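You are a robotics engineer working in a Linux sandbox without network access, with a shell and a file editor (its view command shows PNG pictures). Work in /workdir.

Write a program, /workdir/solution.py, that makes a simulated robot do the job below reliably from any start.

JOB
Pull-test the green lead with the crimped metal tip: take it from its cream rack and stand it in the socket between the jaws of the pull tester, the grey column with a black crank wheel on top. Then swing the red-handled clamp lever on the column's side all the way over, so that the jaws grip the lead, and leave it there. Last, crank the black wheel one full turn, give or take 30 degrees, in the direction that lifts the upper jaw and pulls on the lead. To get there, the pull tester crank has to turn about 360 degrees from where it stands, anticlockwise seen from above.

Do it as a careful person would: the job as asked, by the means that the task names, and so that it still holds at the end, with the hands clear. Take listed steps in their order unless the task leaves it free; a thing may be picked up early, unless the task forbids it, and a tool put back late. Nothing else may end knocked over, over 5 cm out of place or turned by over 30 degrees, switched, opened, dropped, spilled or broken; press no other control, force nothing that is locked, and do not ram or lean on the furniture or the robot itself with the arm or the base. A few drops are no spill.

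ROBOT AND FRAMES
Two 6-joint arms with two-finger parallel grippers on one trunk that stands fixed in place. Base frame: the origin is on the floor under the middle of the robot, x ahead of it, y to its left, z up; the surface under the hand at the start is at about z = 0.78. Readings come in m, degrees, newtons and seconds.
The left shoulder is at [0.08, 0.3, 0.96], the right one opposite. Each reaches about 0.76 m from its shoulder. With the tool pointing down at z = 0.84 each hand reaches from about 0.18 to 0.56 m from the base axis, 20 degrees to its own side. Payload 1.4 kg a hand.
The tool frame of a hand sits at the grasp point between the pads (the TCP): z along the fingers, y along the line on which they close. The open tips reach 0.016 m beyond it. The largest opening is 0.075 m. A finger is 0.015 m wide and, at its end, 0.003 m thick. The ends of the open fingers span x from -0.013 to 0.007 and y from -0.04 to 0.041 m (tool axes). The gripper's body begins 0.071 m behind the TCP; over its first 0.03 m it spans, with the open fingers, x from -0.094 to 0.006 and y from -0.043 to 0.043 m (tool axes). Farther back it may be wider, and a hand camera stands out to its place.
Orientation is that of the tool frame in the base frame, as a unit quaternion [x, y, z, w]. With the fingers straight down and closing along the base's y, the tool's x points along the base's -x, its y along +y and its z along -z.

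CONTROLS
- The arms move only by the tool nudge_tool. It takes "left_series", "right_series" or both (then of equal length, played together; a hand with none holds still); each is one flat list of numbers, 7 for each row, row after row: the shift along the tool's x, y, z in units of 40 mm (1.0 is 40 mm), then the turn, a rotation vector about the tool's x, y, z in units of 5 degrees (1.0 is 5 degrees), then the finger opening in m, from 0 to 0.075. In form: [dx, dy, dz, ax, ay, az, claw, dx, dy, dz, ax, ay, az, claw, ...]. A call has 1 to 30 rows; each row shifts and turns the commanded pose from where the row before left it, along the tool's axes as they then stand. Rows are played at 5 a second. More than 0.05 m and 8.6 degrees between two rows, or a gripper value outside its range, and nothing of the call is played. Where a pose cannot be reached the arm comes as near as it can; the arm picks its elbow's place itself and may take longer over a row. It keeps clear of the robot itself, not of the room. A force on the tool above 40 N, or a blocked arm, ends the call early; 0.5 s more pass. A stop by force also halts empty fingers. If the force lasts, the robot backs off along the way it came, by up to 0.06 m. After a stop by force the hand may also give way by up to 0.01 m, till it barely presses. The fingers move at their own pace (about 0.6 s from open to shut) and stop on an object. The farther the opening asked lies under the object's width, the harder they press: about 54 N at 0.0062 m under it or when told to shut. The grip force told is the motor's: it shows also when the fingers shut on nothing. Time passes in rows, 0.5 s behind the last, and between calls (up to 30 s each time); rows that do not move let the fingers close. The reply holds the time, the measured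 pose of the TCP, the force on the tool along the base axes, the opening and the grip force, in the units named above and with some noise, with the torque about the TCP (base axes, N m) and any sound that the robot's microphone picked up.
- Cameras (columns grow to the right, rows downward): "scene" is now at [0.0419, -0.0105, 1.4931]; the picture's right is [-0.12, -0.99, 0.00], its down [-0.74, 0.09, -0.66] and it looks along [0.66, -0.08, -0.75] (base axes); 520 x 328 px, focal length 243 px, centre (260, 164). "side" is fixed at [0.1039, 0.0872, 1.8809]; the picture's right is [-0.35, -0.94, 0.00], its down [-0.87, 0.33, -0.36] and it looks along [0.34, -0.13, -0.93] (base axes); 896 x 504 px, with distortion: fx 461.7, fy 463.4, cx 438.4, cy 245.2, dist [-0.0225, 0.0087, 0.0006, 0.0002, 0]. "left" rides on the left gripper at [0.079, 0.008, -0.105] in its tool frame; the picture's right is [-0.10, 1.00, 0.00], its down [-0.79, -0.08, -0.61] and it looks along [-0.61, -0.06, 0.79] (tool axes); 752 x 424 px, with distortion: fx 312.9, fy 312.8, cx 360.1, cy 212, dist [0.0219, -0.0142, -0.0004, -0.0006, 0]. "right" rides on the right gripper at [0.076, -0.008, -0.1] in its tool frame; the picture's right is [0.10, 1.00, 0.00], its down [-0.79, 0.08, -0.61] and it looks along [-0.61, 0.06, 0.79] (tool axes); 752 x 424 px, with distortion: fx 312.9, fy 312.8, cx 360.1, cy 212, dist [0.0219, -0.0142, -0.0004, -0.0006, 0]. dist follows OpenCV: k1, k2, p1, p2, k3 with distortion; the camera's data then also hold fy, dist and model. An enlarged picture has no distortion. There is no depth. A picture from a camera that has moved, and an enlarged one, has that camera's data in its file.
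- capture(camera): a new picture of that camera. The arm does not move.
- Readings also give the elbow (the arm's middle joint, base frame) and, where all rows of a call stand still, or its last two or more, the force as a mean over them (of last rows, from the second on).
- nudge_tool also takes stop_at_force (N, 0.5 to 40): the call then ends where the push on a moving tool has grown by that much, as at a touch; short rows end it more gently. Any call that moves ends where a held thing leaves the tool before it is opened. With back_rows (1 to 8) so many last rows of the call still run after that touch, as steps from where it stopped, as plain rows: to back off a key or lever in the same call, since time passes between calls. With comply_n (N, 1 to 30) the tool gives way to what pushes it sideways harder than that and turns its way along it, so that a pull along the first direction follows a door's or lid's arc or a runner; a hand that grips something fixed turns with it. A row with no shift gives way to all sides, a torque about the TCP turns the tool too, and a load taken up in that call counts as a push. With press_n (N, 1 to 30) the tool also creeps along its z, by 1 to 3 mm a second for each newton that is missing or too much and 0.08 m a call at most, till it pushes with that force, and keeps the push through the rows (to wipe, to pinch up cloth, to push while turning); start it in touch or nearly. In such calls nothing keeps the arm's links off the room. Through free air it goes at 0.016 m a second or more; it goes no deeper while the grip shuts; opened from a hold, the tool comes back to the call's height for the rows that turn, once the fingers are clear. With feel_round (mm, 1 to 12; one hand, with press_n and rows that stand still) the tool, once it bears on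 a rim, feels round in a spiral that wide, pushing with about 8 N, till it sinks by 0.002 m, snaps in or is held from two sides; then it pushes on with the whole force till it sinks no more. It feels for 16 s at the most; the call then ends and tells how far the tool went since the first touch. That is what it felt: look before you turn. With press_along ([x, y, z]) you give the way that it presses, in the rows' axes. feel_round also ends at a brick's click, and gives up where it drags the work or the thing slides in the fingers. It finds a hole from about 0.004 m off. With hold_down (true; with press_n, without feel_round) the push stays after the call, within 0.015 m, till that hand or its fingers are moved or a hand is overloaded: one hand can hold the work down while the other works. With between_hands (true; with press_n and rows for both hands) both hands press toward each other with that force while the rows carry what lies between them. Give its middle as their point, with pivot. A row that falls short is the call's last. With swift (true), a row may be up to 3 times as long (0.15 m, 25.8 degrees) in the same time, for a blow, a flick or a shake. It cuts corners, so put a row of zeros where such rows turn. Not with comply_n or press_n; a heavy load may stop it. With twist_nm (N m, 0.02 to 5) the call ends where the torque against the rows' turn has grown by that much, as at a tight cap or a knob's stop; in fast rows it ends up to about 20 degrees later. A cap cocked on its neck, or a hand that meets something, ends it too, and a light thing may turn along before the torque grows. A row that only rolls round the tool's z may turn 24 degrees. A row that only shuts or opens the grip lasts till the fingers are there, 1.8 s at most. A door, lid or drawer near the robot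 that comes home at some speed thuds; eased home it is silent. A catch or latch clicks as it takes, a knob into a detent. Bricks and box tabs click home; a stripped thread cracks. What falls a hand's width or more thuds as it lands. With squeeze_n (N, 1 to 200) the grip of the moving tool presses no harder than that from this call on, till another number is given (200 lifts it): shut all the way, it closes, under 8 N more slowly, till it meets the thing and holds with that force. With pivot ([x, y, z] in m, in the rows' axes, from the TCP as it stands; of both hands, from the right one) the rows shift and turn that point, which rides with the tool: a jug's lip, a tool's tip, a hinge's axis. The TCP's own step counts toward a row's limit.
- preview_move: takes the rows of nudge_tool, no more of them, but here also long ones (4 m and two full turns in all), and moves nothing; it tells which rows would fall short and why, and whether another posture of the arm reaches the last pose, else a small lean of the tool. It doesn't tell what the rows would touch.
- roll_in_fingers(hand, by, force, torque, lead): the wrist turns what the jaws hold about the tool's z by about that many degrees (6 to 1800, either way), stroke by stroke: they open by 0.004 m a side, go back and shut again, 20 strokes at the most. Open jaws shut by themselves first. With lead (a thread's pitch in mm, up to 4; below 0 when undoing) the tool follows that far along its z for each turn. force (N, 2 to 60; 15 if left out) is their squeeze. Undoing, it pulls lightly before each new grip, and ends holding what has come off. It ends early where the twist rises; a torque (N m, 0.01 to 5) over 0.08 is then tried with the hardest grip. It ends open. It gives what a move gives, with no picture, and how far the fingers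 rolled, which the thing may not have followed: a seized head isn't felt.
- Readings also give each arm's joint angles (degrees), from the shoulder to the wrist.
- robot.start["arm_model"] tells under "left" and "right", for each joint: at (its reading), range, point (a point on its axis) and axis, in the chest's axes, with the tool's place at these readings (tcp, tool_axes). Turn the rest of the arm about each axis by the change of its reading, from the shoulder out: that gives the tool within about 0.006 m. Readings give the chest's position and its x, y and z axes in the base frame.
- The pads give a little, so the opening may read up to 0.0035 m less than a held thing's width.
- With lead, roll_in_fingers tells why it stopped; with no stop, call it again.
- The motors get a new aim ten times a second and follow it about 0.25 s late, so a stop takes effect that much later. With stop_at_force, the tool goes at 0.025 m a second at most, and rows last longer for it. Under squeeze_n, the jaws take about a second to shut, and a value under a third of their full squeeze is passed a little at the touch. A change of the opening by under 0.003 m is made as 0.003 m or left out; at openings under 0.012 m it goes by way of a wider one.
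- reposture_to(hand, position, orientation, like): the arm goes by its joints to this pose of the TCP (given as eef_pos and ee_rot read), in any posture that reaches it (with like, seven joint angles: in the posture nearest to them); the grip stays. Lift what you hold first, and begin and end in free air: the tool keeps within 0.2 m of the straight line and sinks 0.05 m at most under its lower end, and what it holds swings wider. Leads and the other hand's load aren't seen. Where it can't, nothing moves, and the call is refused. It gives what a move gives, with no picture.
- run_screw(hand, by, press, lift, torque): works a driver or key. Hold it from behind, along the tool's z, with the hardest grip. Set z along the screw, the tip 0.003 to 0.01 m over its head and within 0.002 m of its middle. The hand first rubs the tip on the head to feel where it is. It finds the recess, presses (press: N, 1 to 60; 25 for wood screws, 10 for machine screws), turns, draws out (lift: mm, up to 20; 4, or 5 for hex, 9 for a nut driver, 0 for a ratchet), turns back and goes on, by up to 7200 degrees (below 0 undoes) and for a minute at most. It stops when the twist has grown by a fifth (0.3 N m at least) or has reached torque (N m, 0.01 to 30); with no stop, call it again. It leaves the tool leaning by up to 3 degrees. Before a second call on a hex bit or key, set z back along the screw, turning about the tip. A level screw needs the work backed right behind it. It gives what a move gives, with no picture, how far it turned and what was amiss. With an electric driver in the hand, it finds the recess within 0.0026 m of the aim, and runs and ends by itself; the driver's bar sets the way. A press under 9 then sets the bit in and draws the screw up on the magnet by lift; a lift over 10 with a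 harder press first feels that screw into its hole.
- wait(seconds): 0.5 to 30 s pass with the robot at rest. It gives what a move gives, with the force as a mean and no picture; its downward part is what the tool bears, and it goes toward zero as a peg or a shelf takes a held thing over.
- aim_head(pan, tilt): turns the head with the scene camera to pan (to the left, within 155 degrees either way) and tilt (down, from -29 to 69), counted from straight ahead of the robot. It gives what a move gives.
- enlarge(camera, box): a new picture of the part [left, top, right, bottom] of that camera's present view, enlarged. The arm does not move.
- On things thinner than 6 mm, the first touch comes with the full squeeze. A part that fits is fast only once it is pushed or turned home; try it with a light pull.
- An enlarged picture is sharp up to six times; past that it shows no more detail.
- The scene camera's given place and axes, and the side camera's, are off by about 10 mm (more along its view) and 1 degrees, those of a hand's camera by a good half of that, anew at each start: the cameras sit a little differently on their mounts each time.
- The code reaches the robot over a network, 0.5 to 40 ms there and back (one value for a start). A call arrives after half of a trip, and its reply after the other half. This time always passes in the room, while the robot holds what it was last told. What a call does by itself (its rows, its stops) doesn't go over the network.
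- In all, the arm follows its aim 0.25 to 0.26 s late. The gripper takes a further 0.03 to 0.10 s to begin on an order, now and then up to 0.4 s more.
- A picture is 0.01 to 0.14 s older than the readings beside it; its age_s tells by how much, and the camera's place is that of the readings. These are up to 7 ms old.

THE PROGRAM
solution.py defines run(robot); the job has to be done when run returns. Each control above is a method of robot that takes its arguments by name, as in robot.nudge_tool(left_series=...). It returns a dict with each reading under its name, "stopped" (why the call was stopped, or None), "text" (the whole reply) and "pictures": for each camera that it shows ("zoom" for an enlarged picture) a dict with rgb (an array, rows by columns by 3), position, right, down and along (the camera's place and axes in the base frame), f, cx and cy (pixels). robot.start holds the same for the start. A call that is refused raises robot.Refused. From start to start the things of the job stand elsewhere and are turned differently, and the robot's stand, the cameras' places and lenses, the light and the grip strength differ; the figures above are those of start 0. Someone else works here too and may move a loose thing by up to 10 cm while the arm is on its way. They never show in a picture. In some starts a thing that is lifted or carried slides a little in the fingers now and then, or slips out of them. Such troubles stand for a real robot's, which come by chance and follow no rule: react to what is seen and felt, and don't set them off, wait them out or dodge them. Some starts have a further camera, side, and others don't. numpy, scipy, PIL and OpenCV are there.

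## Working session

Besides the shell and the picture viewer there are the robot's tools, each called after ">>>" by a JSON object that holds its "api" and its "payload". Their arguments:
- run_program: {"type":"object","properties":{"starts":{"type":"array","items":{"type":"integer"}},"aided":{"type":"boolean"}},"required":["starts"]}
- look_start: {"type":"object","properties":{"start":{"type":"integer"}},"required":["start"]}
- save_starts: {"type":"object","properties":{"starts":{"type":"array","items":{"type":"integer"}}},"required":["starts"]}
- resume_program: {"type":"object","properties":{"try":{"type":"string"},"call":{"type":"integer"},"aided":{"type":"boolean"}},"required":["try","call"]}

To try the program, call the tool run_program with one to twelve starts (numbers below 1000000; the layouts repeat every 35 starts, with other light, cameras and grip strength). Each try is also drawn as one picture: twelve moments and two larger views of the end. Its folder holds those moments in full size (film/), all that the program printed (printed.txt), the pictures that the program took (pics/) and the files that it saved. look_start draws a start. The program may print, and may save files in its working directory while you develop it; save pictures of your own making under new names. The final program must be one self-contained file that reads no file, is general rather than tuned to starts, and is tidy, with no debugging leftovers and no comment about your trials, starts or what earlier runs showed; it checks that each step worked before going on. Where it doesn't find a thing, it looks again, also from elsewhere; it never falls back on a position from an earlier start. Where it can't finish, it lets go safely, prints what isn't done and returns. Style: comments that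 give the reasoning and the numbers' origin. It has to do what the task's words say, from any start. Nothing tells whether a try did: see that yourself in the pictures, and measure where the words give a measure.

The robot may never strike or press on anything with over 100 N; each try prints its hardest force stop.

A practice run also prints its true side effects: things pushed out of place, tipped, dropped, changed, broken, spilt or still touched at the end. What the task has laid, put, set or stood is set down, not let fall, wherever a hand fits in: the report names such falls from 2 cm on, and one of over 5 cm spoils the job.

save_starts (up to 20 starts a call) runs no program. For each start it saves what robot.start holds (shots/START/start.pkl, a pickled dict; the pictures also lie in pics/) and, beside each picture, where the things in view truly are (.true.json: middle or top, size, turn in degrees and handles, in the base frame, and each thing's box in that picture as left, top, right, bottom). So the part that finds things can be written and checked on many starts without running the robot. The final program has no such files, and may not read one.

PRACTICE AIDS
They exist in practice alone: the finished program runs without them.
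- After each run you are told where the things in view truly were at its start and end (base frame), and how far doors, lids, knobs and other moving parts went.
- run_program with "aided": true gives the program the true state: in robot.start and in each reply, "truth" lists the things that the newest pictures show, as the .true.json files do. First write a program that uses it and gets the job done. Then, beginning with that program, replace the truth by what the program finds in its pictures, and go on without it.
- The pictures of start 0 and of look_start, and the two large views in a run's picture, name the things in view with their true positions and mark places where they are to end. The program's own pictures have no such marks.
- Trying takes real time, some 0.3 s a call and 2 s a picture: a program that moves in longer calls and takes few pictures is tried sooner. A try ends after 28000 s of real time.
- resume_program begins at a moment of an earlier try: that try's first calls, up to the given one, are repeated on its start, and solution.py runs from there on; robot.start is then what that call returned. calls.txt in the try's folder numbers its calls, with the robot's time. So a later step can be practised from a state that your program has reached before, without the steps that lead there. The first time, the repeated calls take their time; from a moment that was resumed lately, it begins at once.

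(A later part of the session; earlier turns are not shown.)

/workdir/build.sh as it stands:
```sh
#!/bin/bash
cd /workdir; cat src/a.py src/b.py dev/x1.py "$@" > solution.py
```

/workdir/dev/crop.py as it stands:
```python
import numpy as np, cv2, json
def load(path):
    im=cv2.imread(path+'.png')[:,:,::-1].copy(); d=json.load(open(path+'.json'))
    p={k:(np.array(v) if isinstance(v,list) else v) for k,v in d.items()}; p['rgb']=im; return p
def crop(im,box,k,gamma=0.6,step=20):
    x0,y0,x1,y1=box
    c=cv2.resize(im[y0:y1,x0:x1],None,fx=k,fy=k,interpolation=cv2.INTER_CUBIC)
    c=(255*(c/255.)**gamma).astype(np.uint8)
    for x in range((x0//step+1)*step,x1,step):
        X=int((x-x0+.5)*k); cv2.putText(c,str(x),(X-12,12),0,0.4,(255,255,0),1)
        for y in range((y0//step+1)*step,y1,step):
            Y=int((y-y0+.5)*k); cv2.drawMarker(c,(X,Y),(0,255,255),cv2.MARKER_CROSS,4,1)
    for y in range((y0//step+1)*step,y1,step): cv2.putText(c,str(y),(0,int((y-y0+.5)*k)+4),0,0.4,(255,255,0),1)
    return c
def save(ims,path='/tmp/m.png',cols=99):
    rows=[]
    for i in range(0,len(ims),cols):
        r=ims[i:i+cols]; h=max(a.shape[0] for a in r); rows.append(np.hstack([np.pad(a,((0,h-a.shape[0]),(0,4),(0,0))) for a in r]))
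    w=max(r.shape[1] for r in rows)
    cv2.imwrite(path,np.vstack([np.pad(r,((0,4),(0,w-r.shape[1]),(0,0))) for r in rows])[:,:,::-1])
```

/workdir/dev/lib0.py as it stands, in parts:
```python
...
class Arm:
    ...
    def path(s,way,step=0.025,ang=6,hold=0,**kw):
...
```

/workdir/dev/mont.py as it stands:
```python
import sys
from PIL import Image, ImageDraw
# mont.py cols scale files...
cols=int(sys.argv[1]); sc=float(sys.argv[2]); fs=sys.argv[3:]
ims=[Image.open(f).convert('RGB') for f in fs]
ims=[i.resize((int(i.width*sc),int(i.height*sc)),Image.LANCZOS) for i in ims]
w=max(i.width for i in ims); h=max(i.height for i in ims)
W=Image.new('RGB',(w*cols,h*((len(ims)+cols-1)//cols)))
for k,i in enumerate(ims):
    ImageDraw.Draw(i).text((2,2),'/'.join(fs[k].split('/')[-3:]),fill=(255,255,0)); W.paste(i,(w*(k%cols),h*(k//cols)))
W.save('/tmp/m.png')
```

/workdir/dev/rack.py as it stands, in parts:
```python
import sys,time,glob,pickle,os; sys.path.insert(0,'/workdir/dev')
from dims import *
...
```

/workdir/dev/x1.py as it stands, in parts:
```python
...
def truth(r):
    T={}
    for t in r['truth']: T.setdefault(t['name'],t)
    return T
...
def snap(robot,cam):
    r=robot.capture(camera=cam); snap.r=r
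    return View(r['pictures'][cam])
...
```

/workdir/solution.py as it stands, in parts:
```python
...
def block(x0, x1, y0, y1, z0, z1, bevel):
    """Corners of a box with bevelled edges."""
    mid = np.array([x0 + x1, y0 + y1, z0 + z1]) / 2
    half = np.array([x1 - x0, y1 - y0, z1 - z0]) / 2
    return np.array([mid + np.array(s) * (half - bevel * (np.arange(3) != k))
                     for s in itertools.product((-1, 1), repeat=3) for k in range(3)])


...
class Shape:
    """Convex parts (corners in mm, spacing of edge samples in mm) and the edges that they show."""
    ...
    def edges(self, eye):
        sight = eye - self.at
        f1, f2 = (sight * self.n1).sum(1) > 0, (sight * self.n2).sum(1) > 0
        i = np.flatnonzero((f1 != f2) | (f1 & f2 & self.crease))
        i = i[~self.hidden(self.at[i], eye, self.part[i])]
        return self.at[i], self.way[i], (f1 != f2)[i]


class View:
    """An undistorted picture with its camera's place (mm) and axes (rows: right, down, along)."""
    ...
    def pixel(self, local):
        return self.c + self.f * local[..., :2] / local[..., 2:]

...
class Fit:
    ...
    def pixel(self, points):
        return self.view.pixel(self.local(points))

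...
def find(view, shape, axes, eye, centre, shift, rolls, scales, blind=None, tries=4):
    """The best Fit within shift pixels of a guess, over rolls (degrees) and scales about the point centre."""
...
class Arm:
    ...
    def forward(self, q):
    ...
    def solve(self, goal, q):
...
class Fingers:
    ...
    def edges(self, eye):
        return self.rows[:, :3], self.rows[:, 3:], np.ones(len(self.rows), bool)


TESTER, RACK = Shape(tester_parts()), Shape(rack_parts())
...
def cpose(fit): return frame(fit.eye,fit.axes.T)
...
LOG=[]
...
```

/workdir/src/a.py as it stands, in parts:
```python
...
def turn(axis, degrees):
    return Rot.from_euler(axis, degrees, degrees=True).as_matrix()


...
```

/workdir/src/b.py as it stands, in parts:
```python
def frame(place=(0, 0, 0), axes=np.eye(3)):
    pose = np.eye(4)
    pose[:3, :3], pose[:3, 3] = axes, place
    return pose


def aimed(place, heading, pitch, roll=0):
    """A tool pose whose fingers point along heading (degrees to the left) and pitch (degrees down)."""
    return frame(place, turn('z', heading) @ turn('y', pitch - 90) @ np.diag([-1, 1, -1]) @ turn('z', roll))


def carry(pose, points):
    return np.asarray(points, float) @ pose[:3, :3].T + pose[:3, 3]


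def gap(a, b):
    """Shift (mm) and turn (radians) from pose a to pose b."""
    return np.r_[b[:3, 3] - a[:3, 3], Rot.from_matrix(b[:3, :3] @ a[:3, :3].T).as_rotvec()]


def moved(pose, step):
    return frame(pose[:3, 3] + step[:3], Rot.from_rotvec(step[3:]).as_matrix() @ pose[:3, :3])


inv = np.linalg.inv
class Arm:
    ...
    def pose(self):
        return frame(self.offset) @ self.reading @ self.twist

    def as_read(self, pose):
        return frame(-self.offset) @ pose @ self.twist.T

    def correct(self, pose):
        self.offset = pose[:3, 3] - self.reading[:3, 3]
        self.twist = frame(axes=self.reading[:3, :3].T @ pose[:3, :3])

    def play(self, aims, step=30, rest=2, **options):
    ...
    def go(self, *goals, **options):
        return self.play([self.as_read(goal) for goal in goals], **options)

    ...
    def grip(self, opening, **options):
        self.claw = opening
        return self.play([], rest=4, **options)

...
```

```bash
cd /workdir; sed -n 6,48p runs/013_start0/printed.txt | cut -c1-150; ls runs/013_start0/pics/*.png | xargs -n1 basename | tr '\n' ' '; python3 dev/mont.py 2 1 $(ls runs/013_start0/pics/*.png | tail -8)
python3 - <<'EOF'
import sys; sys.path.insert(0,'/workdir')
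from solution import *
import pickle
class Rb: start=pickle.load(open('/workdir/shots/0/start.pkl','rb'))
A=Arm(Rb,'left'); LOG=pickle.load(open('runs/013_start0/log.pkl','rb'))
X=[];Y=[]
for l in LOG:
    if l['side']!='left' or l['t']>116: continue
    q=A.solve(l['read'],l['q'])[0]; qa=A.solve(l['aim'],q)[0]; J=A.forward(q)[1]
    tau=J.T@np.r_[l['F'],l['M']*1000]/1000; X.append(q-qa); Y.append(tau)
    if l['t']>80: print(l['t'],l['lever'],np.degrees(q-qa),tau,l['F'],l['M'])
X,Y=np.array(X),np.array(Y)
for j in range(6): print(j,np.polyfit(X[:,j],Y[:,j],1),np.corrcoef(X[:,j],Y[:,j])[0,1].round(2))
EOF
```

```text
left t 6.6 err [-2.4  0.7  3.6 -0.8 -0.5  0.1] F [-0.8 -1.3  1.7] w 23.5 0.0  
look  0.5 off [-13.2 -12.6   0.6] [ 2.  -2.2 -5.3] tool in obj [ -9.8  40.3 160.4]
standing [ 0. 40.  8.] [  0.   40.  106.5] 1.0 [ -0.2  40.1 106.5]
miss [ 0.   0.1 -0.8]
look  0.5 off [-11.5 -11.5   0.6] [ 1.9 -2.2 -5.3] tool in obj [ -5.8  41.  132.6]
standing [ 0. 40.  8.] [  0.   40.  106.5] 0.75 [ -0.5  40.1 106.5]
tip [  1.7  41.  117.7]
left t 19.9 err  F [-0.5  1.9  1.1] w 0.9 54.2  
look  0.45 off [-11.6 -11.4   0.6] [ 1.9 -2.1 -5.3] tool in obj [ -5.9  41.1 131.7]
([0.267, -0.039, 0.847], 0, -180.0)
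standing [ 0.1 40.8  8. ] [  0.1  41.  106.5] 0.74 [  0.1  41.  106.5]
left t 25.9 err [-4.   4.   0.6  0.2  0.2  0.1] F [-3.8  3.3 -1.2] w 0.9 53.7  
look  0.36 off [ -9.4 -10.4   5.7] [ 1.3 -3.3 -4.8] tool in obj [-77.7  10.6 199.4]
([0.44, 0.032, 0.935], 1, -180.0)
left t 28.3 err [-4.8  1.7  1.6  0.1  0.   0.1] F [-3.8  2.7 -2. ] w 0.9 53.8  
right t 32.2 err [-2.9 -2.6 -0.3 -0.6  0.6 -0.5] F [-2.9 -2.  -1. ] w 75.1 0.1  
look  0.36 off [ -8.9 -10.    6. ] [ 1.3 -3.4 -4.6] tool in obj [-55.2   7.6 193.6]
([0.461, 0.028, 0.929], 0, 180.0)
look  0.3 off [ -4.7 -16.8  11.7] [ 2.1 -0.1 -2.5] tool in obj [-127.6 -169.4  221.4]
guess [-49.2   6.8  69.9] [-49.3   6.6 168.4]
[-49.1   7.8  69.9] [-49.2   7.6 168.4] 1.0 [-51.7   7.8 168.2]
[-49.8   7.1  69.9] [-50.    6.9 168.4] 0.9777777777777777 [-51.1   4.7 168.3]
[-50.    7.2  69.9] [-50.1   6.9 168.4] 1.0 [-51.1   4.7 168.7]
stereo [-49.7   7.9  70. ] [-49.8   7.7 168.5]
left t 36.9 err [-2.1 -1.   3.1 -0.2 -0.4 -0.1] F [-5.   2.9 -1.5] w 0.9 54.4  
look  0.4 off [-8.5 -9.3  6.6] [ 1.3 -3.4 -4.5] tool in obj [ -7.1   5.9 195.2]
  at [-0.8  2.4 71.8] [ -1.5   5.2 170.2] seen [-0.8  2.4 71.8] [ -1.5   5.2 170.2] 1.0 ([0.51, 0.024, 0.93], 2, 180.0)
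miss [0.9 0.5 2.3]
look  0.4 off [-7.4 -7.4  6.6] [ 1.  -3.4 -4.5] tool in obj [ -5.4   4.8 173.2]
  at [ 0.2  2.  49.7] [  0.1   4.2 148.2] seen [ 0.2  2.  49.7] [  0.1   4.2 148.2] 1.0 ([0.511, 0.023, 0.908], 1, -180.0)
miss [0.8 0.1 0.4]
look  0.38 off [-6.9 -6.9  6.3] [ 1.  -3.5 -4.6] tool in obj [ -5.9   3.4 160.8]
  at [-0.2  0.3 37.3] [ -0.4   2.8 135.8] seen [-0.2  0.4 37.3] [ -0.4   2.8 135.8] 1.0 ([0.51, 0.022, 0.896], 2, -180.0)
miss [-0.5  0.3 -0.5]
look  0.35 off [-7.1 -6.9  6.6] [ 1.2 -3.5 -4.6] tool in obj [ -6.    3.  138.3]
  at [ 0.2 -0.6 14.8] [ -0.5   2.3 113.3] seen [ 0.2 -0.5 14.8] [ -0.5   2.4 113.3] 0.99 ([0.511, 0.021, 0.874], 2, -180.0)
left t 66.5 err  F [-2.5  1.3  0.4] w 15.9 0.1  
look  0.39 off [-7.2 -6.8  6.6] [ 1.1 -3.4 -4.6] tool in obj [ -6.1   3.  136.9]
standing [-0.  -0.5  0. ] [ 0.6  5.6 98.5] 0.98 [-0.3  5.5 98.5]
([0.51, 0.023, 0.859], 4, -180.0)
right t 72.4 err [ 2.3  0.3  1.1  0.2 -0.4  0.4] F [0.4 0.7 0.1] w 75.1 0.1  
look  0.39 off [-7.3 -8.   6.2] [ 1.1 -3.3 -4.7] tool in obj [-34.5   1.8 165.5]
no collar 0.9814814814814815
000_left.png 000_right.png 000_scene.png 000_side.png 002_left.png 005_left.png 015_left.png 018_left.png 022_left.png 026_left.png 027_right.png 028_zoom.png 030_left.png 039_left.png 047_left.png 058_left.png 061_left.png 065_left.png 067_left.png 070_left.png 101_left.png 108_left.png 111_left.png 113_left.png 115_left.png 116_scene.png 117_zoom.png 80.9 0.0 [ 0.2 -0.7  0.3  0.7  0.6 -0.5] [ 1.   0.   0.9  0.8 -0.3  0.2] [-4.1 -0.7  0.3] [ 0. -0.  0.]
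83.6 0.2 [ 0.  -0.6  0.3  0.8 -0.5 -3.5] [ 0.9  0.2  1.6  1.3 -0.5 -0.4] [-5.8  1.9  0.2] [ 0.  -0.  -0.8]
84.5 0.2 [ 0.  -0.6  0.3  0.8 -0.5 -3.6] [ 0.8  0.7  1.7  1.2 -0.4 -0.5] [-5.   1.8 -0.9] [-0.  -0.  -0.9]
85.9 0.2 [ 0.4 -1.6  1.2  3.3 -1.4 -3.8] [ 1.5  0.3  2.3  1.9 -0.5 -0.5] [-9.2  2.   0. ] [ 0.1 -0.1 -1. ]
86.8 0.2 [ 0.4 -1.6  1.2  3.3 -1.4 -3.8] [ 1.  -0.4  1.8  1.9 -0.5 -0.5] [-9.1  3.   1.7] [ 0.2 -0.1 -1. ]
88.1 0.1 [ 0.7 -2.   1.3  6.4 -2.4 -3.5] [ 1.8 -0.5  2.6  2.7 -0.6 -0.5] [-13.3   2.9   2. ] [ 0.2 -0.2 -1. ]
89.0 0.1 [ 0.7 -2.2  1.5  6.1 -2.5 -3.5] [ 1.9 -0.9  2.2  2.5 -0.7 -0.5] [-12.9   2.4   2.7] [ 0.2 -0.2 -1. ]
90.8 0.9 [-0.5 -0.  -0.6  1.9 -3.  -4.3] [-1.2 -2.  -2.7 -1.5 -0.1 -0.9] [6.4 2.3 3.7] [-0.1  0.1 -1. ]
91.7 0.9 [-0.6  0.  -0.6  1.9 -3.1 -4.3] [-0.6 -1.7 -1.9 -1.  -0.2 -0.8] [3.7 2.  3.2] [-0.1 -0.  -0.9]
93.4 12.9 [ 0.3  1.   2.3  0.2 -1.6 -1.2] [ 1.3  3.3  3.5  1.5 -0.3  0.1] [-5.9 -0.4 -7. ] [-0.3 -0.2 -0.1]
94.3 12.9 [ 0.3  1.   2.3  0.2 -1.6 -1.2] [ 1.8  3.4  3.6  1.6 -0.4  0.1] [-6.3 -1.2 -7.1] [-0.3 -0.2 -0.2]
96.7 13.0 [ 0.  -3.1 -1.3  5.4 -2.9 -0.3] [-0.9 -5.7 -3.2 -0.3 -0.4 -0.2] [-2.4  3.4 12.6] [ 0.3  0.  -0.3]
97.6 13.0 [ 0.  -3.1 -1.2  5.4 -2.9 -0.3] [-0.6 -5.7 -3.3 -0.3 -0.4 -0.2] [-2.2  2.7 12.7] [ 0.3  0.1 -0.3]
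99.3 13.0 [ 0.  -1.5  1.8  1.  -2.8 -0.3] [ 0.8 -0.1  2.2  1.9 -0.7  0.2] [-9.6  2.2  0.8] [-0.3 -0.1 -0.2]
100.2 13.0 [ 0.  -1.5  1.8  1.  -2.8 -0.3] [ 1.6  0.4  2.8  2.2 -0.9  0.2] [-11.3   1.1  -0.2] [-0.3 -0.2 -0.2]
101.8 26.7 [-0.  -0.6 -0.6  2.  -2.2 -0.7] [-0.5 -1.6 -1.4 -0.5 -0.1 -0.2] [1.2 1.1 3.4] [-0.   0.  -0.2]
103.5 36.6 [-0.7 -0.5 -0.7  0.7 -0.5 -1.2] [-1.1 -1.9 -2.  -0.9  0.3 -0.2] [2.8 1.5 3.9] [ 0.   0.  -0.1]
105.0 45.2 [-1.2 -0.4 -1.2  1.5  1.4 -1.4] [-1.6 -2.  -1.7 -0.7  0.5 -0.2] [1.6 3.  4. ] [ 0.  -0.1 -0. ]
106.3 52.4 [-1.4 -0.6 -0.5  1.6  2.6 -1.1] [-1.9 -1.8 -1.5 -0.5  0.7 -0.1] [1.9 3.3 4.1] [0.1 0.1 0.1]
107.7 57.7 [-1.6 -0.9  0.2  1.8  3.2 -1.3] [-2.1 -1.1 -0.2  0.3  0.8 -0.2] [-0.2  4.8  3.1] [0.1 0.2 0.1]
109.0 62.1 [-1.7 -1.2  0.9  1.8  4.4 -1.1] [-2.6 -0.3  1.6  1.2  1.  -0.2] [-4.2  7.7  1.1] [-0.  -0.2  0.1]
110.5 65.9 [-2.1 -1.3  1.2  3.5  6.6 -1.1] [-2.5 -1.4  0.9  1.1  1.1 -0.1] [-4.8  7.4  3.7] [ 0.1 -0.1  0.3]
111.6 69.4 [-2.  -1.4  1.3  4.4  6.7 -0.9] [-3.3 -0.4  2.6  1.9  1.5 -0.2] [-7.2 10.6  1.6] [-0.  -0.3  0.3]
113.4 70.0 [-3.4 -1.9  1.7  7.9  7.9 -3.6] [-5.4 -1.7  2.4  2.2  1.8 -0.6] [-7.3 16.7  4.6] [-0.4 -0.2 -0.2]
115.5 70.0 [-4.8 -3.1  2.3 14.9 12.7 -6.1] [-6.7 -3.7  2.4  2.9  2.5 -1. ] [-11.1  22.2   9.6] [-0.3 -0.2 -0.3]
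0 [87.4  0.2] 0.95
1 [68.1  0.4] 0.65
2 [94.5 -0.5] 0.89
3 [12.3  0.1] 0.53
4 [11.3  0. ] 0.93
5 [8.7 0. ] 0.91
```

View /tmp/m.png

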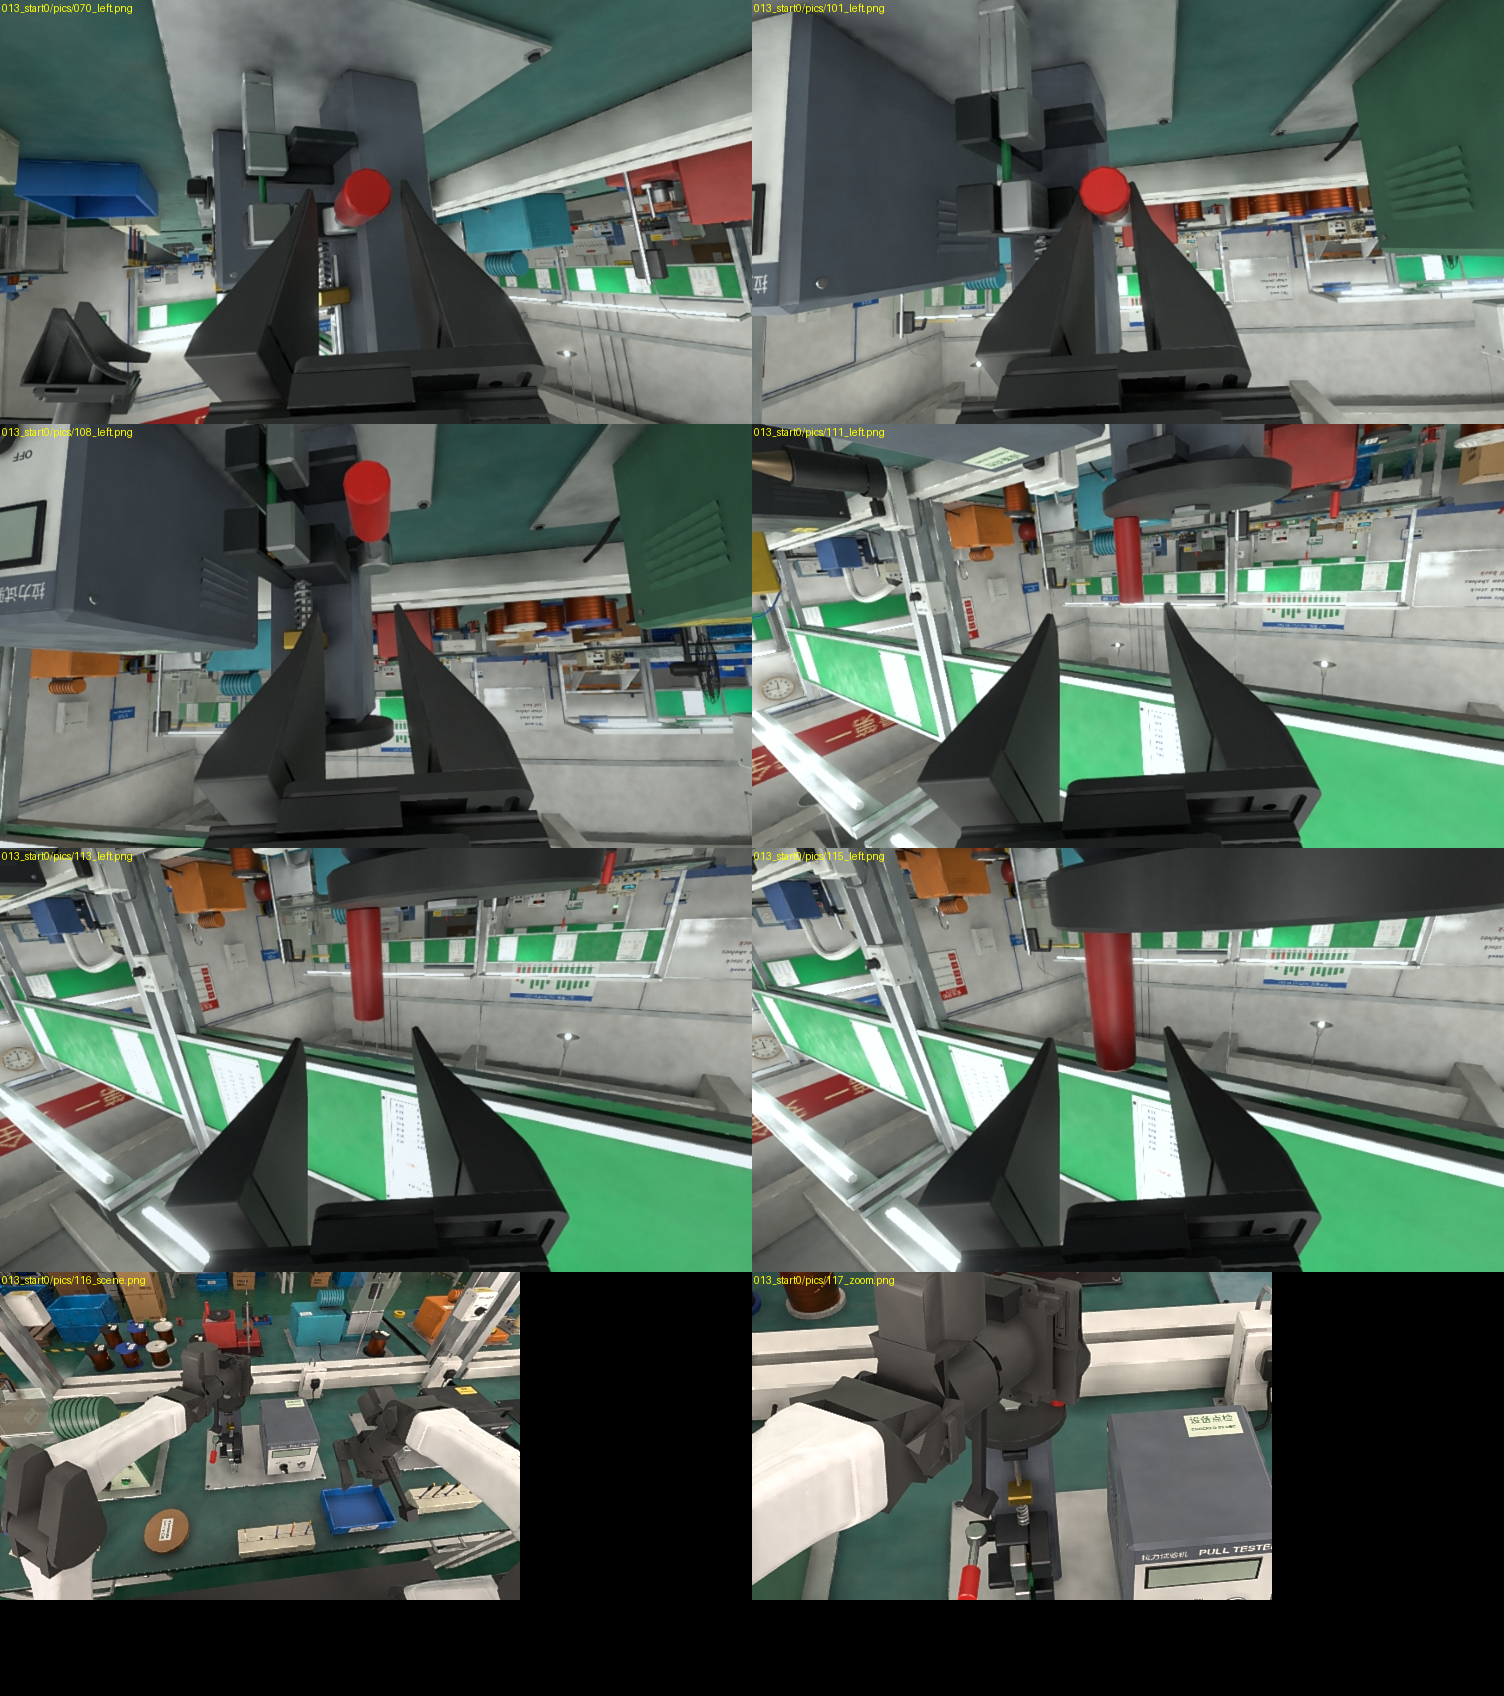

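```bash
cd /workdir; tail -4 runs/013_start0/calls.txt; cat > dev/e9.py <<'EOF'
def run(robot):
    import pickle
    print(list(robot.start.keys()))
    old=pickle.load(open('/workdir/runs/013_start0/log.pkl','rb'))[-1]
    r=robot.wait(seconds=.5); robot.start.update(r)
    robot.start.setdefault('arm_model',pickle.load(open('/workdir/shots/0/start.pkl','rb'))['arm_model'])
    L=Arm(robot,'left'); L.correct(old['pose']); L.claw=50; tester=frame([510,20,800]); robot.capture(camera='scene')
    def knob(a,h=-30): 
        g=aimed(np.array([95,0,283])+turn('z',a)@[0,-45,0],h,15); return tester@g@frame([0,0,0])
    go(L,knob(0),step=5); L.grip(0); go(L)
    kp=np.array([80,80,80,10,10,10])*1000.; a=0
    for k in range(32):
        d=carry(inv(tester),L.pose[:3,3])-[95,0,283]; m=np.degrees(np.arctan2(d[1],d[0]))+90; m=a+(m-a+180)%360-180
        print('crank',truth(L.reply).get('pull tester crank',{}).get('now'),'cmd %.0f hand %.0f r %.1f z %.1f'%(a,m,np.hypot(*d[:2]),d[2]),L.force,L.reply['left_ft_torque'],'w %.1f'%L.width,gap(L.aim,L.reading)*[1,1,1,57,57,57],L.reply['stopped'])
        if m>350 or L.reply['stopped'] or L.width<10: break
        F=np.clip(-L.force@turn('z',m)[:,0],0,22); a=m+20; aims=[]
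        for b in(m+7,m+14,m+20):
            g=L.as_read(knob(b)); q=L.solve(g,L.q)[0]; P,J=L.forward(q); aims.append(moved(g,J@(J[:3].T@(turn('z',b)[:,0]*F)/kp)))
        L.play(aims,step=8)
        if k%5==4: snap(robot,'left')
    L.play([L.reading],step=10); L.grip(50); print(truth(L.reply).get('pull tester crank',{}).get('now'))
    print(truth(robot.wait(seconds=5)).get('pull tester crank',{}).get('now'))
EOF
./build.sh dev/e9.py
```

```text
94 131.3 s nudge_tool
95 131.3 s capture
96 131.3 s capture
97 131.3 s enlarge
```

>>> {"api": "resume_program", "payload": {"try": "013_start0", "call": 97, "aided": true}}

```text
start 0: the program ran to its end; ended at 153 s after 11 calls; force stops 1, the hardest at 40 N; side effects: none; picture: runs/014_start0/film.png
truly, at the start (base frame, m): crimped lead middle [0.267, -0.04, 0.847], turned -180.0 degrees; pull tester lead socket top [0.51, 0.02, 0.8], turned -90.0 degrees; pull tester clamp lever middle [0.541, 0.106, 0.91], turned to 0.0 degrees (shut 0.0, open 70.0); pull tester crank middle [0.605, 0.015, 1.032], turned to -0.0 degrees (shut 0.0, open 360.0); parts bin middle [0.33, -0.33, 0.802], turned -90.0 degrees; terminal reel middle [0.33, 0.22, 0.791], turned -1.0 degrees; bare lead middle [0.33, 0.42, 0.847], turned 0.0 degrees; crimped lead middle [0.267, -0.16, 0.847], turned 180.0 degrees; crimping machine start button middle [0.471, 0.349, 0.843], slid to -0.0 (shut 0.0, open 0.004); crimped lead middle [0.267, -0.12, 0.847], turned 180.0 degrees; pull tester zero button middle [0.471, -0.195, 0.843], slid to -0.0 (shut 0.0, open 0.004); crimping machine power switch middle [0.468, 0.407, 0.84], turned to -0.0 degrees (shut 0.0, open 90.0); bare lead middle [0.33, 0.5, 0.847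], turned 0.0 degrees; lead rack middle [0.33, 0.5, 0.804], turned -90.0 degrees; sleeved lead middle [0.33, -0.52, 0.847], turned 0.0 degrees; crimped lead middle [0.267, -0.08, 0.847], turned 180.0 degrees
truly, at the end (base frame, m): crimped lead middle [0.511, 0.018, 0.859], turned 180.0 degrees; pull tester lead socket top [0.51, 0.02, 0.8], turned -90.0 degrees; pull tester clamp lever middle [0.513, 0.074, 0.91], turned to 70.0 degrees (shut 0.0, open 70.0); pull tester crank middle [0.61, 0.019, 1.032], turned to 79.5 degrees (shut 0.0, open 360.0); pull tester lead nut middle [0.557, 0.02, 0.963], slid to 0.0022 (shut 0.0, open 0.04); crimped lead middle [0.267, -0.16, 0.847], turned 180.0 degrees; parts bin middle [0.33, -0.33, 0.802], turned -90.0 degrees; pull tester pulling head middle [0.541, 0.019, 0.908], slid to 0.0014 (shut 0.0, open 0.042); crimped lead middle [0.267, -0.12, 0.847], turned 180.0 degrees; pull tester zero button middle [0.471, -0.195, 0.843], slid to -0.0 (shut 0.0, open 0.004); pull tester upper jaw middle [0.511, 0.028, 0.908], slid to 0.0144 (shut 0.0, open 0.018); crimped lead middle [0.267, -0.08, 0.847], turned 180.0 degrees; pull tester power switch middle [0.468, -0.137, 0.84], turned to -0.0 degrees (shut 0.0, open 90.0); lead rack middle [0.267, -0.08, 0.804], turned 90.0 degrees; pull tester lower jaw middle [0.511, 0.028, 0.859], slid to 0.0142 (shut 0.0, open 0.018); sleeved lead middle [0.33, -0.52, 0.847], turned 0.0 degrees
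truly, parts that move: pull tester clamp lever turns from 0 (shut) to 70 (open) degrees: 0 at the start, 0 to 70 on the way, 70 at the end; pull tester crank turns from 0 (shut) to 360 (open) degrees: -0 at the start, -0 to 79.5 on the way, 79.5 at the end; crimping machine start button slides from 0 (shut) to 4 (open) mm: -0 at the start, -0 to -0 on the way, -0 at the end; pull tester zero button slides from 0 (shut) to 4 (open) mm: -0 at the start, -0 to -0 on the way, -0 at the end; crimping machine power switch turns from 0 (shut) to 90 (open) degrees: -0 at the start, -0 to -0 on the way, -0 at the end; pull tester power switch turns from 0 (shut) to 90 (open) degrees: -0 at the start, -0 to -0 on the way, -0 at the end; pull tester upper jaw slides from 0 (shut) to 18 (open) mm: 0 at the start, 0 to 14.4 on the way, 14.4 at the end; pull tester lower jaw slides from 0 (shut) to 18 (open) mm: 0 at the start, 0 to 14.2 on the way, 14.2 at the end
['stopped', 'text', 'clock', 'left_eef_pos', 'left_ee_rot', 'left_force', 'left_ft_torque', 'left_width', 'left_gripper_force', 'left_joint angles', 'left_elbow', 'right_eef_pos', 'right_ee_rot', 'right_force', 'right_ft_torque', 'right_width', 'right_gripper_force', 'right_joint angles', 'right_elbow', 'chest position', 'chest axes', 'head pan, tilt', 'stops so far', '3.00 times; it has an f, cx and cy of its own', 'truth', 'pictures', 'arm_model']
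left t 133.7 err [-0.5  0.2  0.9 -0.6 -0.3 -0.2] F [-4.4  2.6 -1.4] w 50.2 0.0  ['stops so far: 1, the hardest at 40 N']
left t 136.4 err  F [-6.   2.2  0.1] w 17.7 53.5  ['stops so far: 1, the hardest at 40 N']
crank 0.0 cmd 0 hand -1 r 45.1 z 0.8 [-6.   2.2  0.1] [-0.06, -0.09, 0.02] w 17.7 [-0.5 -0.1  0.8 -0.4 -0.1 -0.2] None
crank 12.6 cmd 19 hand 17 r 44.7 z 1.1 [-14.7   1.4  -0.2] [-0.01, -0.18, 0.25] w 17.1 [-26.  -29.9  -7.6  -0.3   3.9  -5.4] None
crank 50.7 cmd 37 hand 59 r 51.5 z 0.9 [-14.2  -6.    0.6] [-0.01, 0.15, 0.45] w 16.5 [-41.3 -78.4 -11.3  -4.    5.3 -12.2] None
crank 79.5 cmd 79 hand 76 r 55.4 z 1.3 [-7.3  3.3 -1.8] [-0.15, -0.09, -0.28] w 15.9 [0. 0. 0. 0. 0. 0.] stopped in row 8 (left hand): the arm was blocked (hand on something outside); the commanded pose is now the measured one
79.5
79.5
```

```bash
cd /workdir; cat > /tmp/t.py <<'EOF'
import sys; sys.path.insert(0,'/workdir'); sys.path.insert(0,'/workdir/dev')
from solution import *
from crop import load,save,crop
import pickle
def ov(v,fit,shape,k=2):
    im=cv2.resize(v.rgb,None,fx=k,fy=k,interpolation=cv2.INTER_CUBIC); im=(255*(im/255.)**.6).astype(np.uint8)
    X,W,sil=shape.edges(fit.eye); uv=fit.pixel(X)
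    for (a,b) in uv:
        if abs(a)<3000 and abs(b)<3000: cv2.circle(im,(int(((a+.5)*k-.5)*16),int(((b+.5)*k-.5)*16)),14,(255,0,255),-1,cv2.LINE_AA,4)
    return im
S=np.array([510,20,800.]); b='runs/013_start0/pics/'
def reg(n):
    v=View(load(b+n)); f=find(v,TESTER,v.axes,v.eye-S,np.array([30,0,100.]),v.f*.17,(-4,0,4),(.93,1,1.07)); print(n,f.score,f.eye); return f
fl,fr,fh=reg('026_left'),reg('027_right'),reg('117_zoom')
c=cpose(fl); cube=Shape([(carry(c,block(-10,10,-10,10,-20,0,.1)),1)])
P=pickle.load(open('runs/013_start0/log.pkl','rb'))[-1]; nom=inv(P['read'])@cpose(View(load(b+'115_left')))
c2=frame(-S)@P['pose']@nom; print(c2[:3,3])
cube2=Shape([(carry(c2,block(-10,10,-10,10,-20,0,.1)),1)])
save([ov(fr.view,fr,cube),ov(fh.view,fh,cube2,2.9)],cols=1)
EOF
python3 /tmp/t.py
```

```text
026_left 0.36407441305671895 [-185.    17.9  216.5]
027_right 0.301043490785622 [-182.8 -279.1  252.3]
117_zoom 0.30684525162253823 [-460.   -32.3  687.8]
[ -9.8  19.4 229.7]
```

View /tmp/m.png

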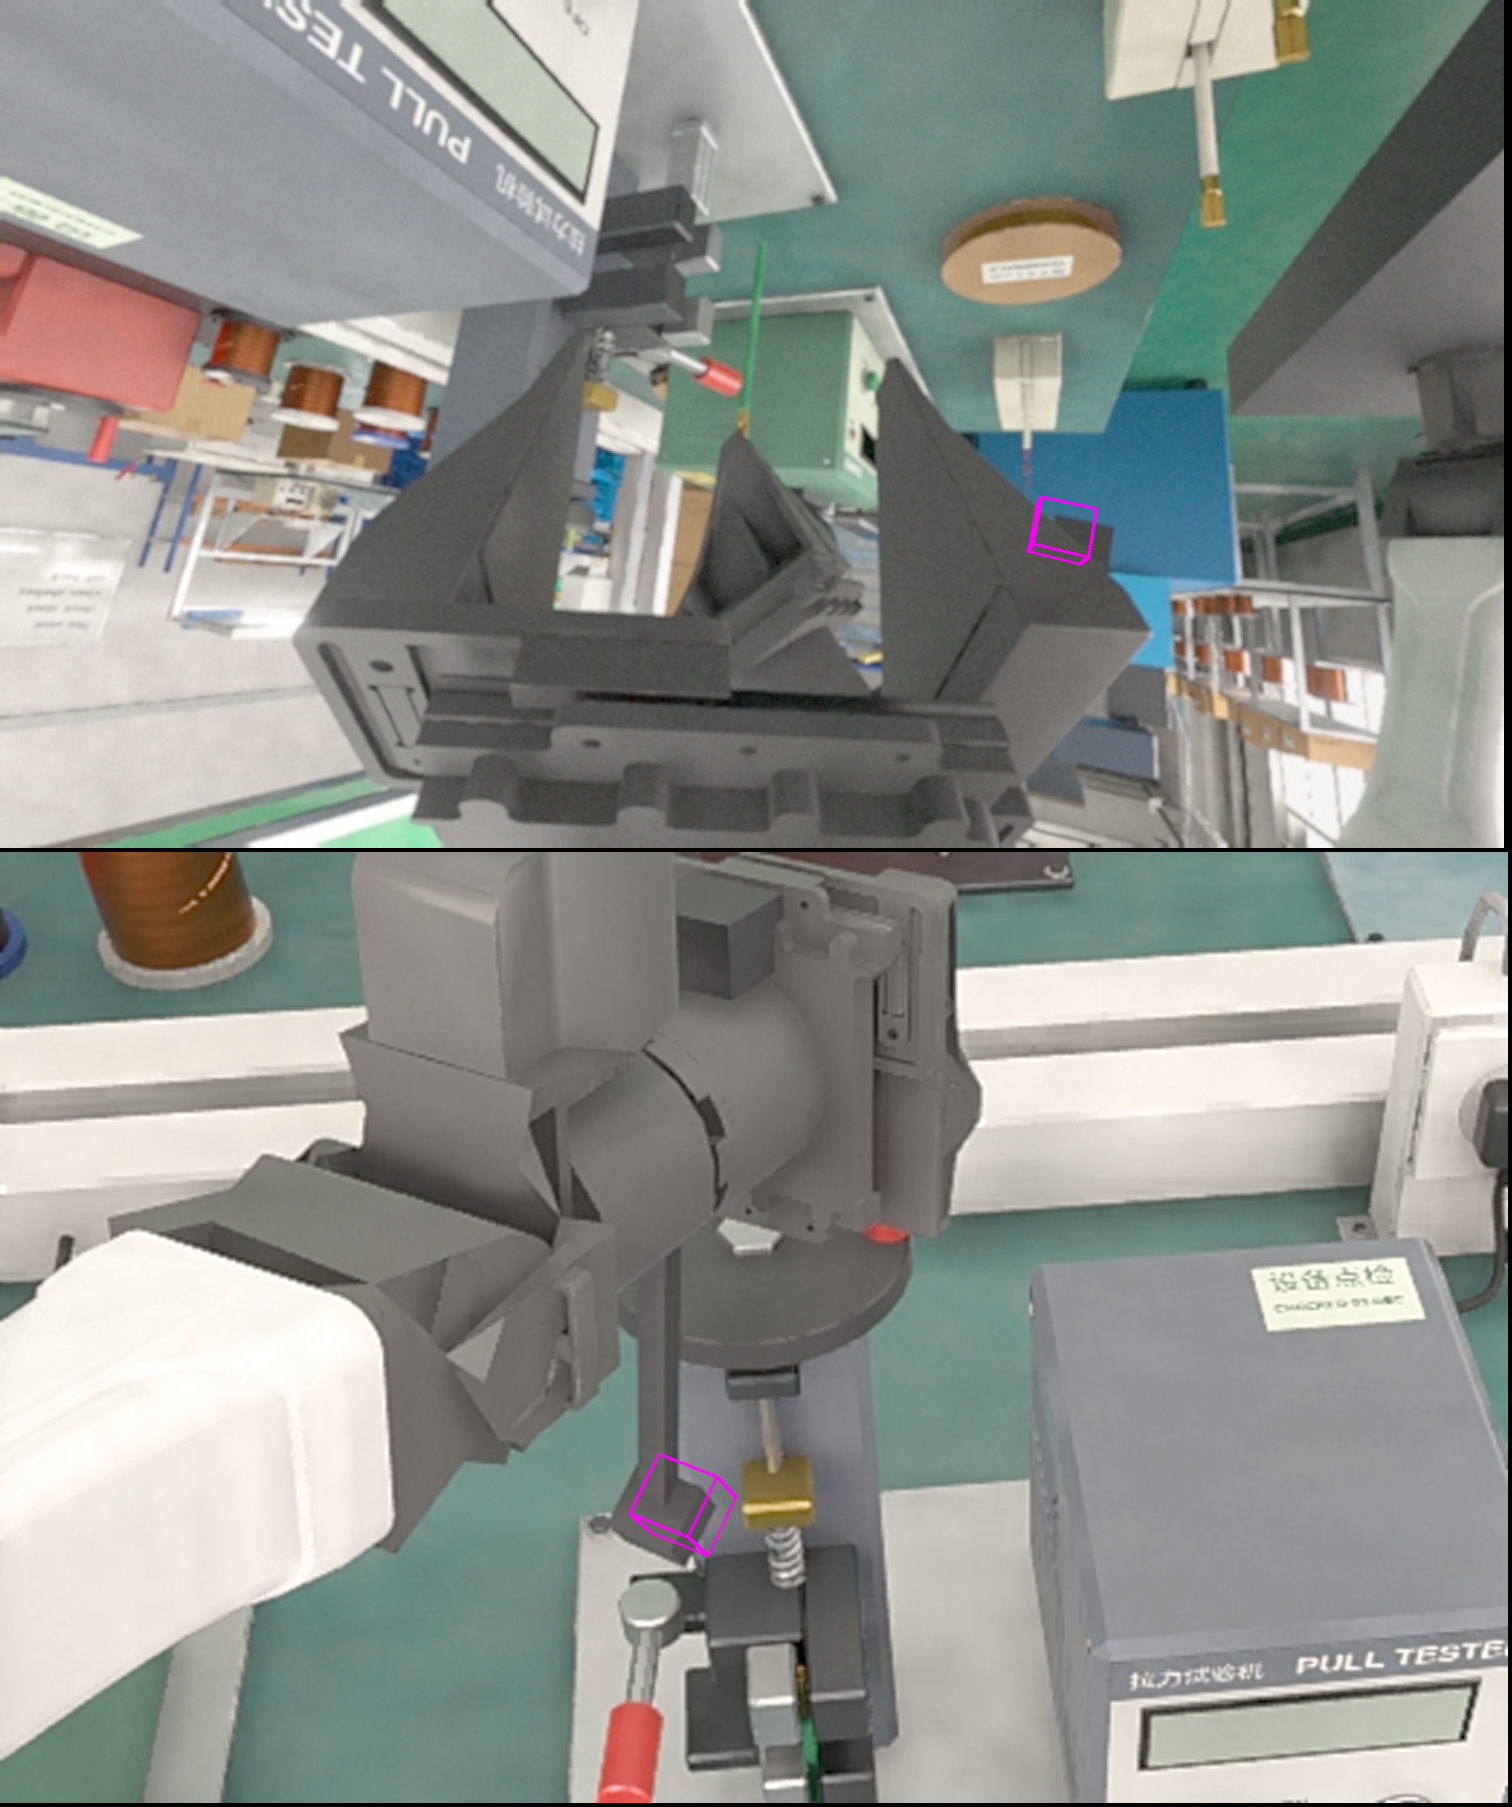

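```bash
cd /workdir; cat > /tmp/t.py <<'EOF'
import sys; sys.path.insert(0,'/workdir'); sys.path.insert(0,'/workdir/dev')
from solution import *
from crop import load,save,crop
import pickle,glob,json,os
b='runs/013_start0/pics/'
save([crop(load(b+n)['rgb'],(280,0,460,240),3,1,40) for n in('058_left','061_left','065_left')])
class Rb: start=pickle.load(open('/workdir/shots/0/start.pkl','rb'))
A=Arm(Rb,'left')
from collections import Counter
L={}
for s in os.listdir('shots'):
    for f in glob.glob(f'shots/{s}/pics/*scene.true.json'):
        for t in json.load(open(f))['things']:
            if 'socket' in t['name']: L.setdefault(tuple(t['top'][:2]),[]).append(int(s))
print(sorted(L.items()))
def ok(P): return A.solve(P,np.radians([30,40,60,10,90,0]))[1]<.3
def clear(P):
    pts=carry(P,[[89,9,-118],[60,7,-120],[30,5,-122]])
    return (np.min([ (pts@pl[:,:3].T+pl[:,3]).max(1) for pl in TESTER.planes+Shape([(block(35,60,-12,12,203,215,1),3)]).planes],0)-[15,7,7]).min()
for S in([610,20,800],[560,70,800],[510,20,800],[460,-30,800]):
    print(S,'lever',[(h,max([p for p in range(20,75,2) if ok(frame(S)@aimed([23,114,114],h,p))],default=-1)) for h in(-70,-60,-50,-40)])
    h=np.degrees(np.arctan2(S[1]-300,S[0]+95-60))
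    for p in(0,5,10,20):
        out=[]
        for a in range(0,360,30):
            k=np.array([95,0,278])+turn('z',a)@[0,-45,0]; d=-6*np.cos(np.radians(a-90-h))
            P=lambda dh:aimed(k,h+dh,p)@frame([0,0,d])
            r=[dh for dh in range(-25,26,5) if ok(frame(S)@P(dh))]
            out.append(f'{min(r)}..{max(r)}/{min(clear(P(dh)) for dh in r):.0f}' if r else '-')
        print('  h %.0f p'%h,p,' '.join(out))
EOF
python3 /tmp/t.py
```

```text
[((0.46, -0.03), [52]), ((0.46, 0.02), [24]), ((0.46, 0.07), [23]), ((0.51, 0.02), [3, 33, 21, 9, 2, 6, 14, 7, 0, 20, 15, 47, 34]), ((0.51, 0.07), [5]), ((0.56, 0.02), [26, 1]), ((0.56, 0.07), [27, 11, 10, 18, 43, 16, 4]), ((0.61, 0.02), [19])]
[610, 20, 800] lever [(-70, 40), (-60, 48), (-50, 52), (-40, 54)]
  h -23 p 0 -25..25/21 -20..15/14 -15..15/9 -15..20/8 -20..25/17 -25..25/35 -25..25/53 -25..25/55 -25..25/56 -25..25/56 -25..25/54 -25..25/40
  h -23 p 5 -25..20/28 -10..5/18 - - -15..20/26 -25..25/40 -25..25/58 -25..25/66 -25..25/66 -25..25/66 -25..25/64 -25..25/47
  h -23 p 10 -10..5/36 - - - - -15..25/44 -25..25/62 -25..25/75 -25..25/77 -25..25/77 -25..25/72 -25..20/53
  h -23 p 20 - - - - - - - -20..25/84 -25..25/97 -25..20/92 -15..10/81 -
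[560, 70, 800] lever [(-70, 62), (-60, 66), (-50, 68), (-40, 68)]
  h -21 p 0 -25..25/22 -25..25/14 -25..25/9 -25..25/9 -25..25/14 -25..25/32 -25..25/50 -25..25/55 -25..25/56 -25..25/56 -25..25/54 -25..25/40
  h -21 p 5 -25..25/29 -25..25/17 -25..25/11 -25..25/11 -25..25/15 -25..25/36 -25..25/54 -25..25/66 -25..25/66 -25..25/66 -25..25/64 -25..25/47
  h -21 p 10 -25..25/35 -25..25/23 -25..25/16 -25..25/15 -25..25/22 -25..25/40 -25..25/59 -25..25/75 -25..25/77 -25..25/77 -25..25/73 -25..25/54
  h -21 p 20 -25..25/45 -25..20/34 -15..15/30 -15..20/29 -20..25/33 -25..25/48 -25..25/65 -25..25/84 -25..25/96 -25..25/93 -25..25/78 -25..25/58
[510, 20, 800] lever [(-70, 74), (-60, 74), (-50, 74), (-40, 74)]
  h -27 p 0 -25..25/20 -25..25/15 -25..25/10 -25..25/8 -25..25/21 -25..25/39 -25..25/55 -25..25/56 -25..25/56 -25..25/56 -25..25/54 -25..25/38
  h -27 p 5 -25..25/27 -25..25/18 -25..25/12 -25..25/10 -25..25/24 -25..25/45 -25..25/63 -25..25/66 -25..25/66 -25..25/66 -25..25/64 -25..25/45
  h -27 p 10 -25..25/33 -25..25/24 -25..25/17 -25..25/16 -25..25/28 -25..25/49 -25..25/67 -25..25/77 -25..25/77 -25..25/77 -25..25/71 -25..25/51
  h -27 p 20 -25..25/42 -25..25/34 -25..25/31 -25..25/30 -25..25/39 -25..25/54 -25..25/74 -25..25/85 -25..25/97 -25..25/91 -25..25/74 -25..25/53
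[460, -30, 800] lever [(-70, 74), (-60, 74), (-50, 74), (-40, 74)]
  h -34 p 0 -25..25/18 -25..25/15 -25..25/9 -25..25/12 -25..25/25 -25..25/45 -25..25/56 -25..25/56 -25..25/56 -25..25/56 -25..25/54 -25..25/34
  h -34 p 5 -25..25/23 -25..25/18 -25..25/11 -25..25/13 -25..25/32 -25..25/51 -25..25/66 -25..25/66 -25..25/66 -25..25/66 -25..25/61 -25..25/41
  h -34 p 10 -25..25/30 -25..25/24 -25..25/18 -25..25/18 -25..25/37 -25..25/57 -25..25/75 -25..25/77 -25..25/77 -25..25/77 -25..25/67 -25..25/47
  h -34 p 20 -25..25/39 -25..25/33 -25..25/31 -25..25/31 -25..25/46 -25..25/58 -25..25/78 -25..25/93 -25..25/97 -25..25/87 -25..25/70 -25..25/51
```

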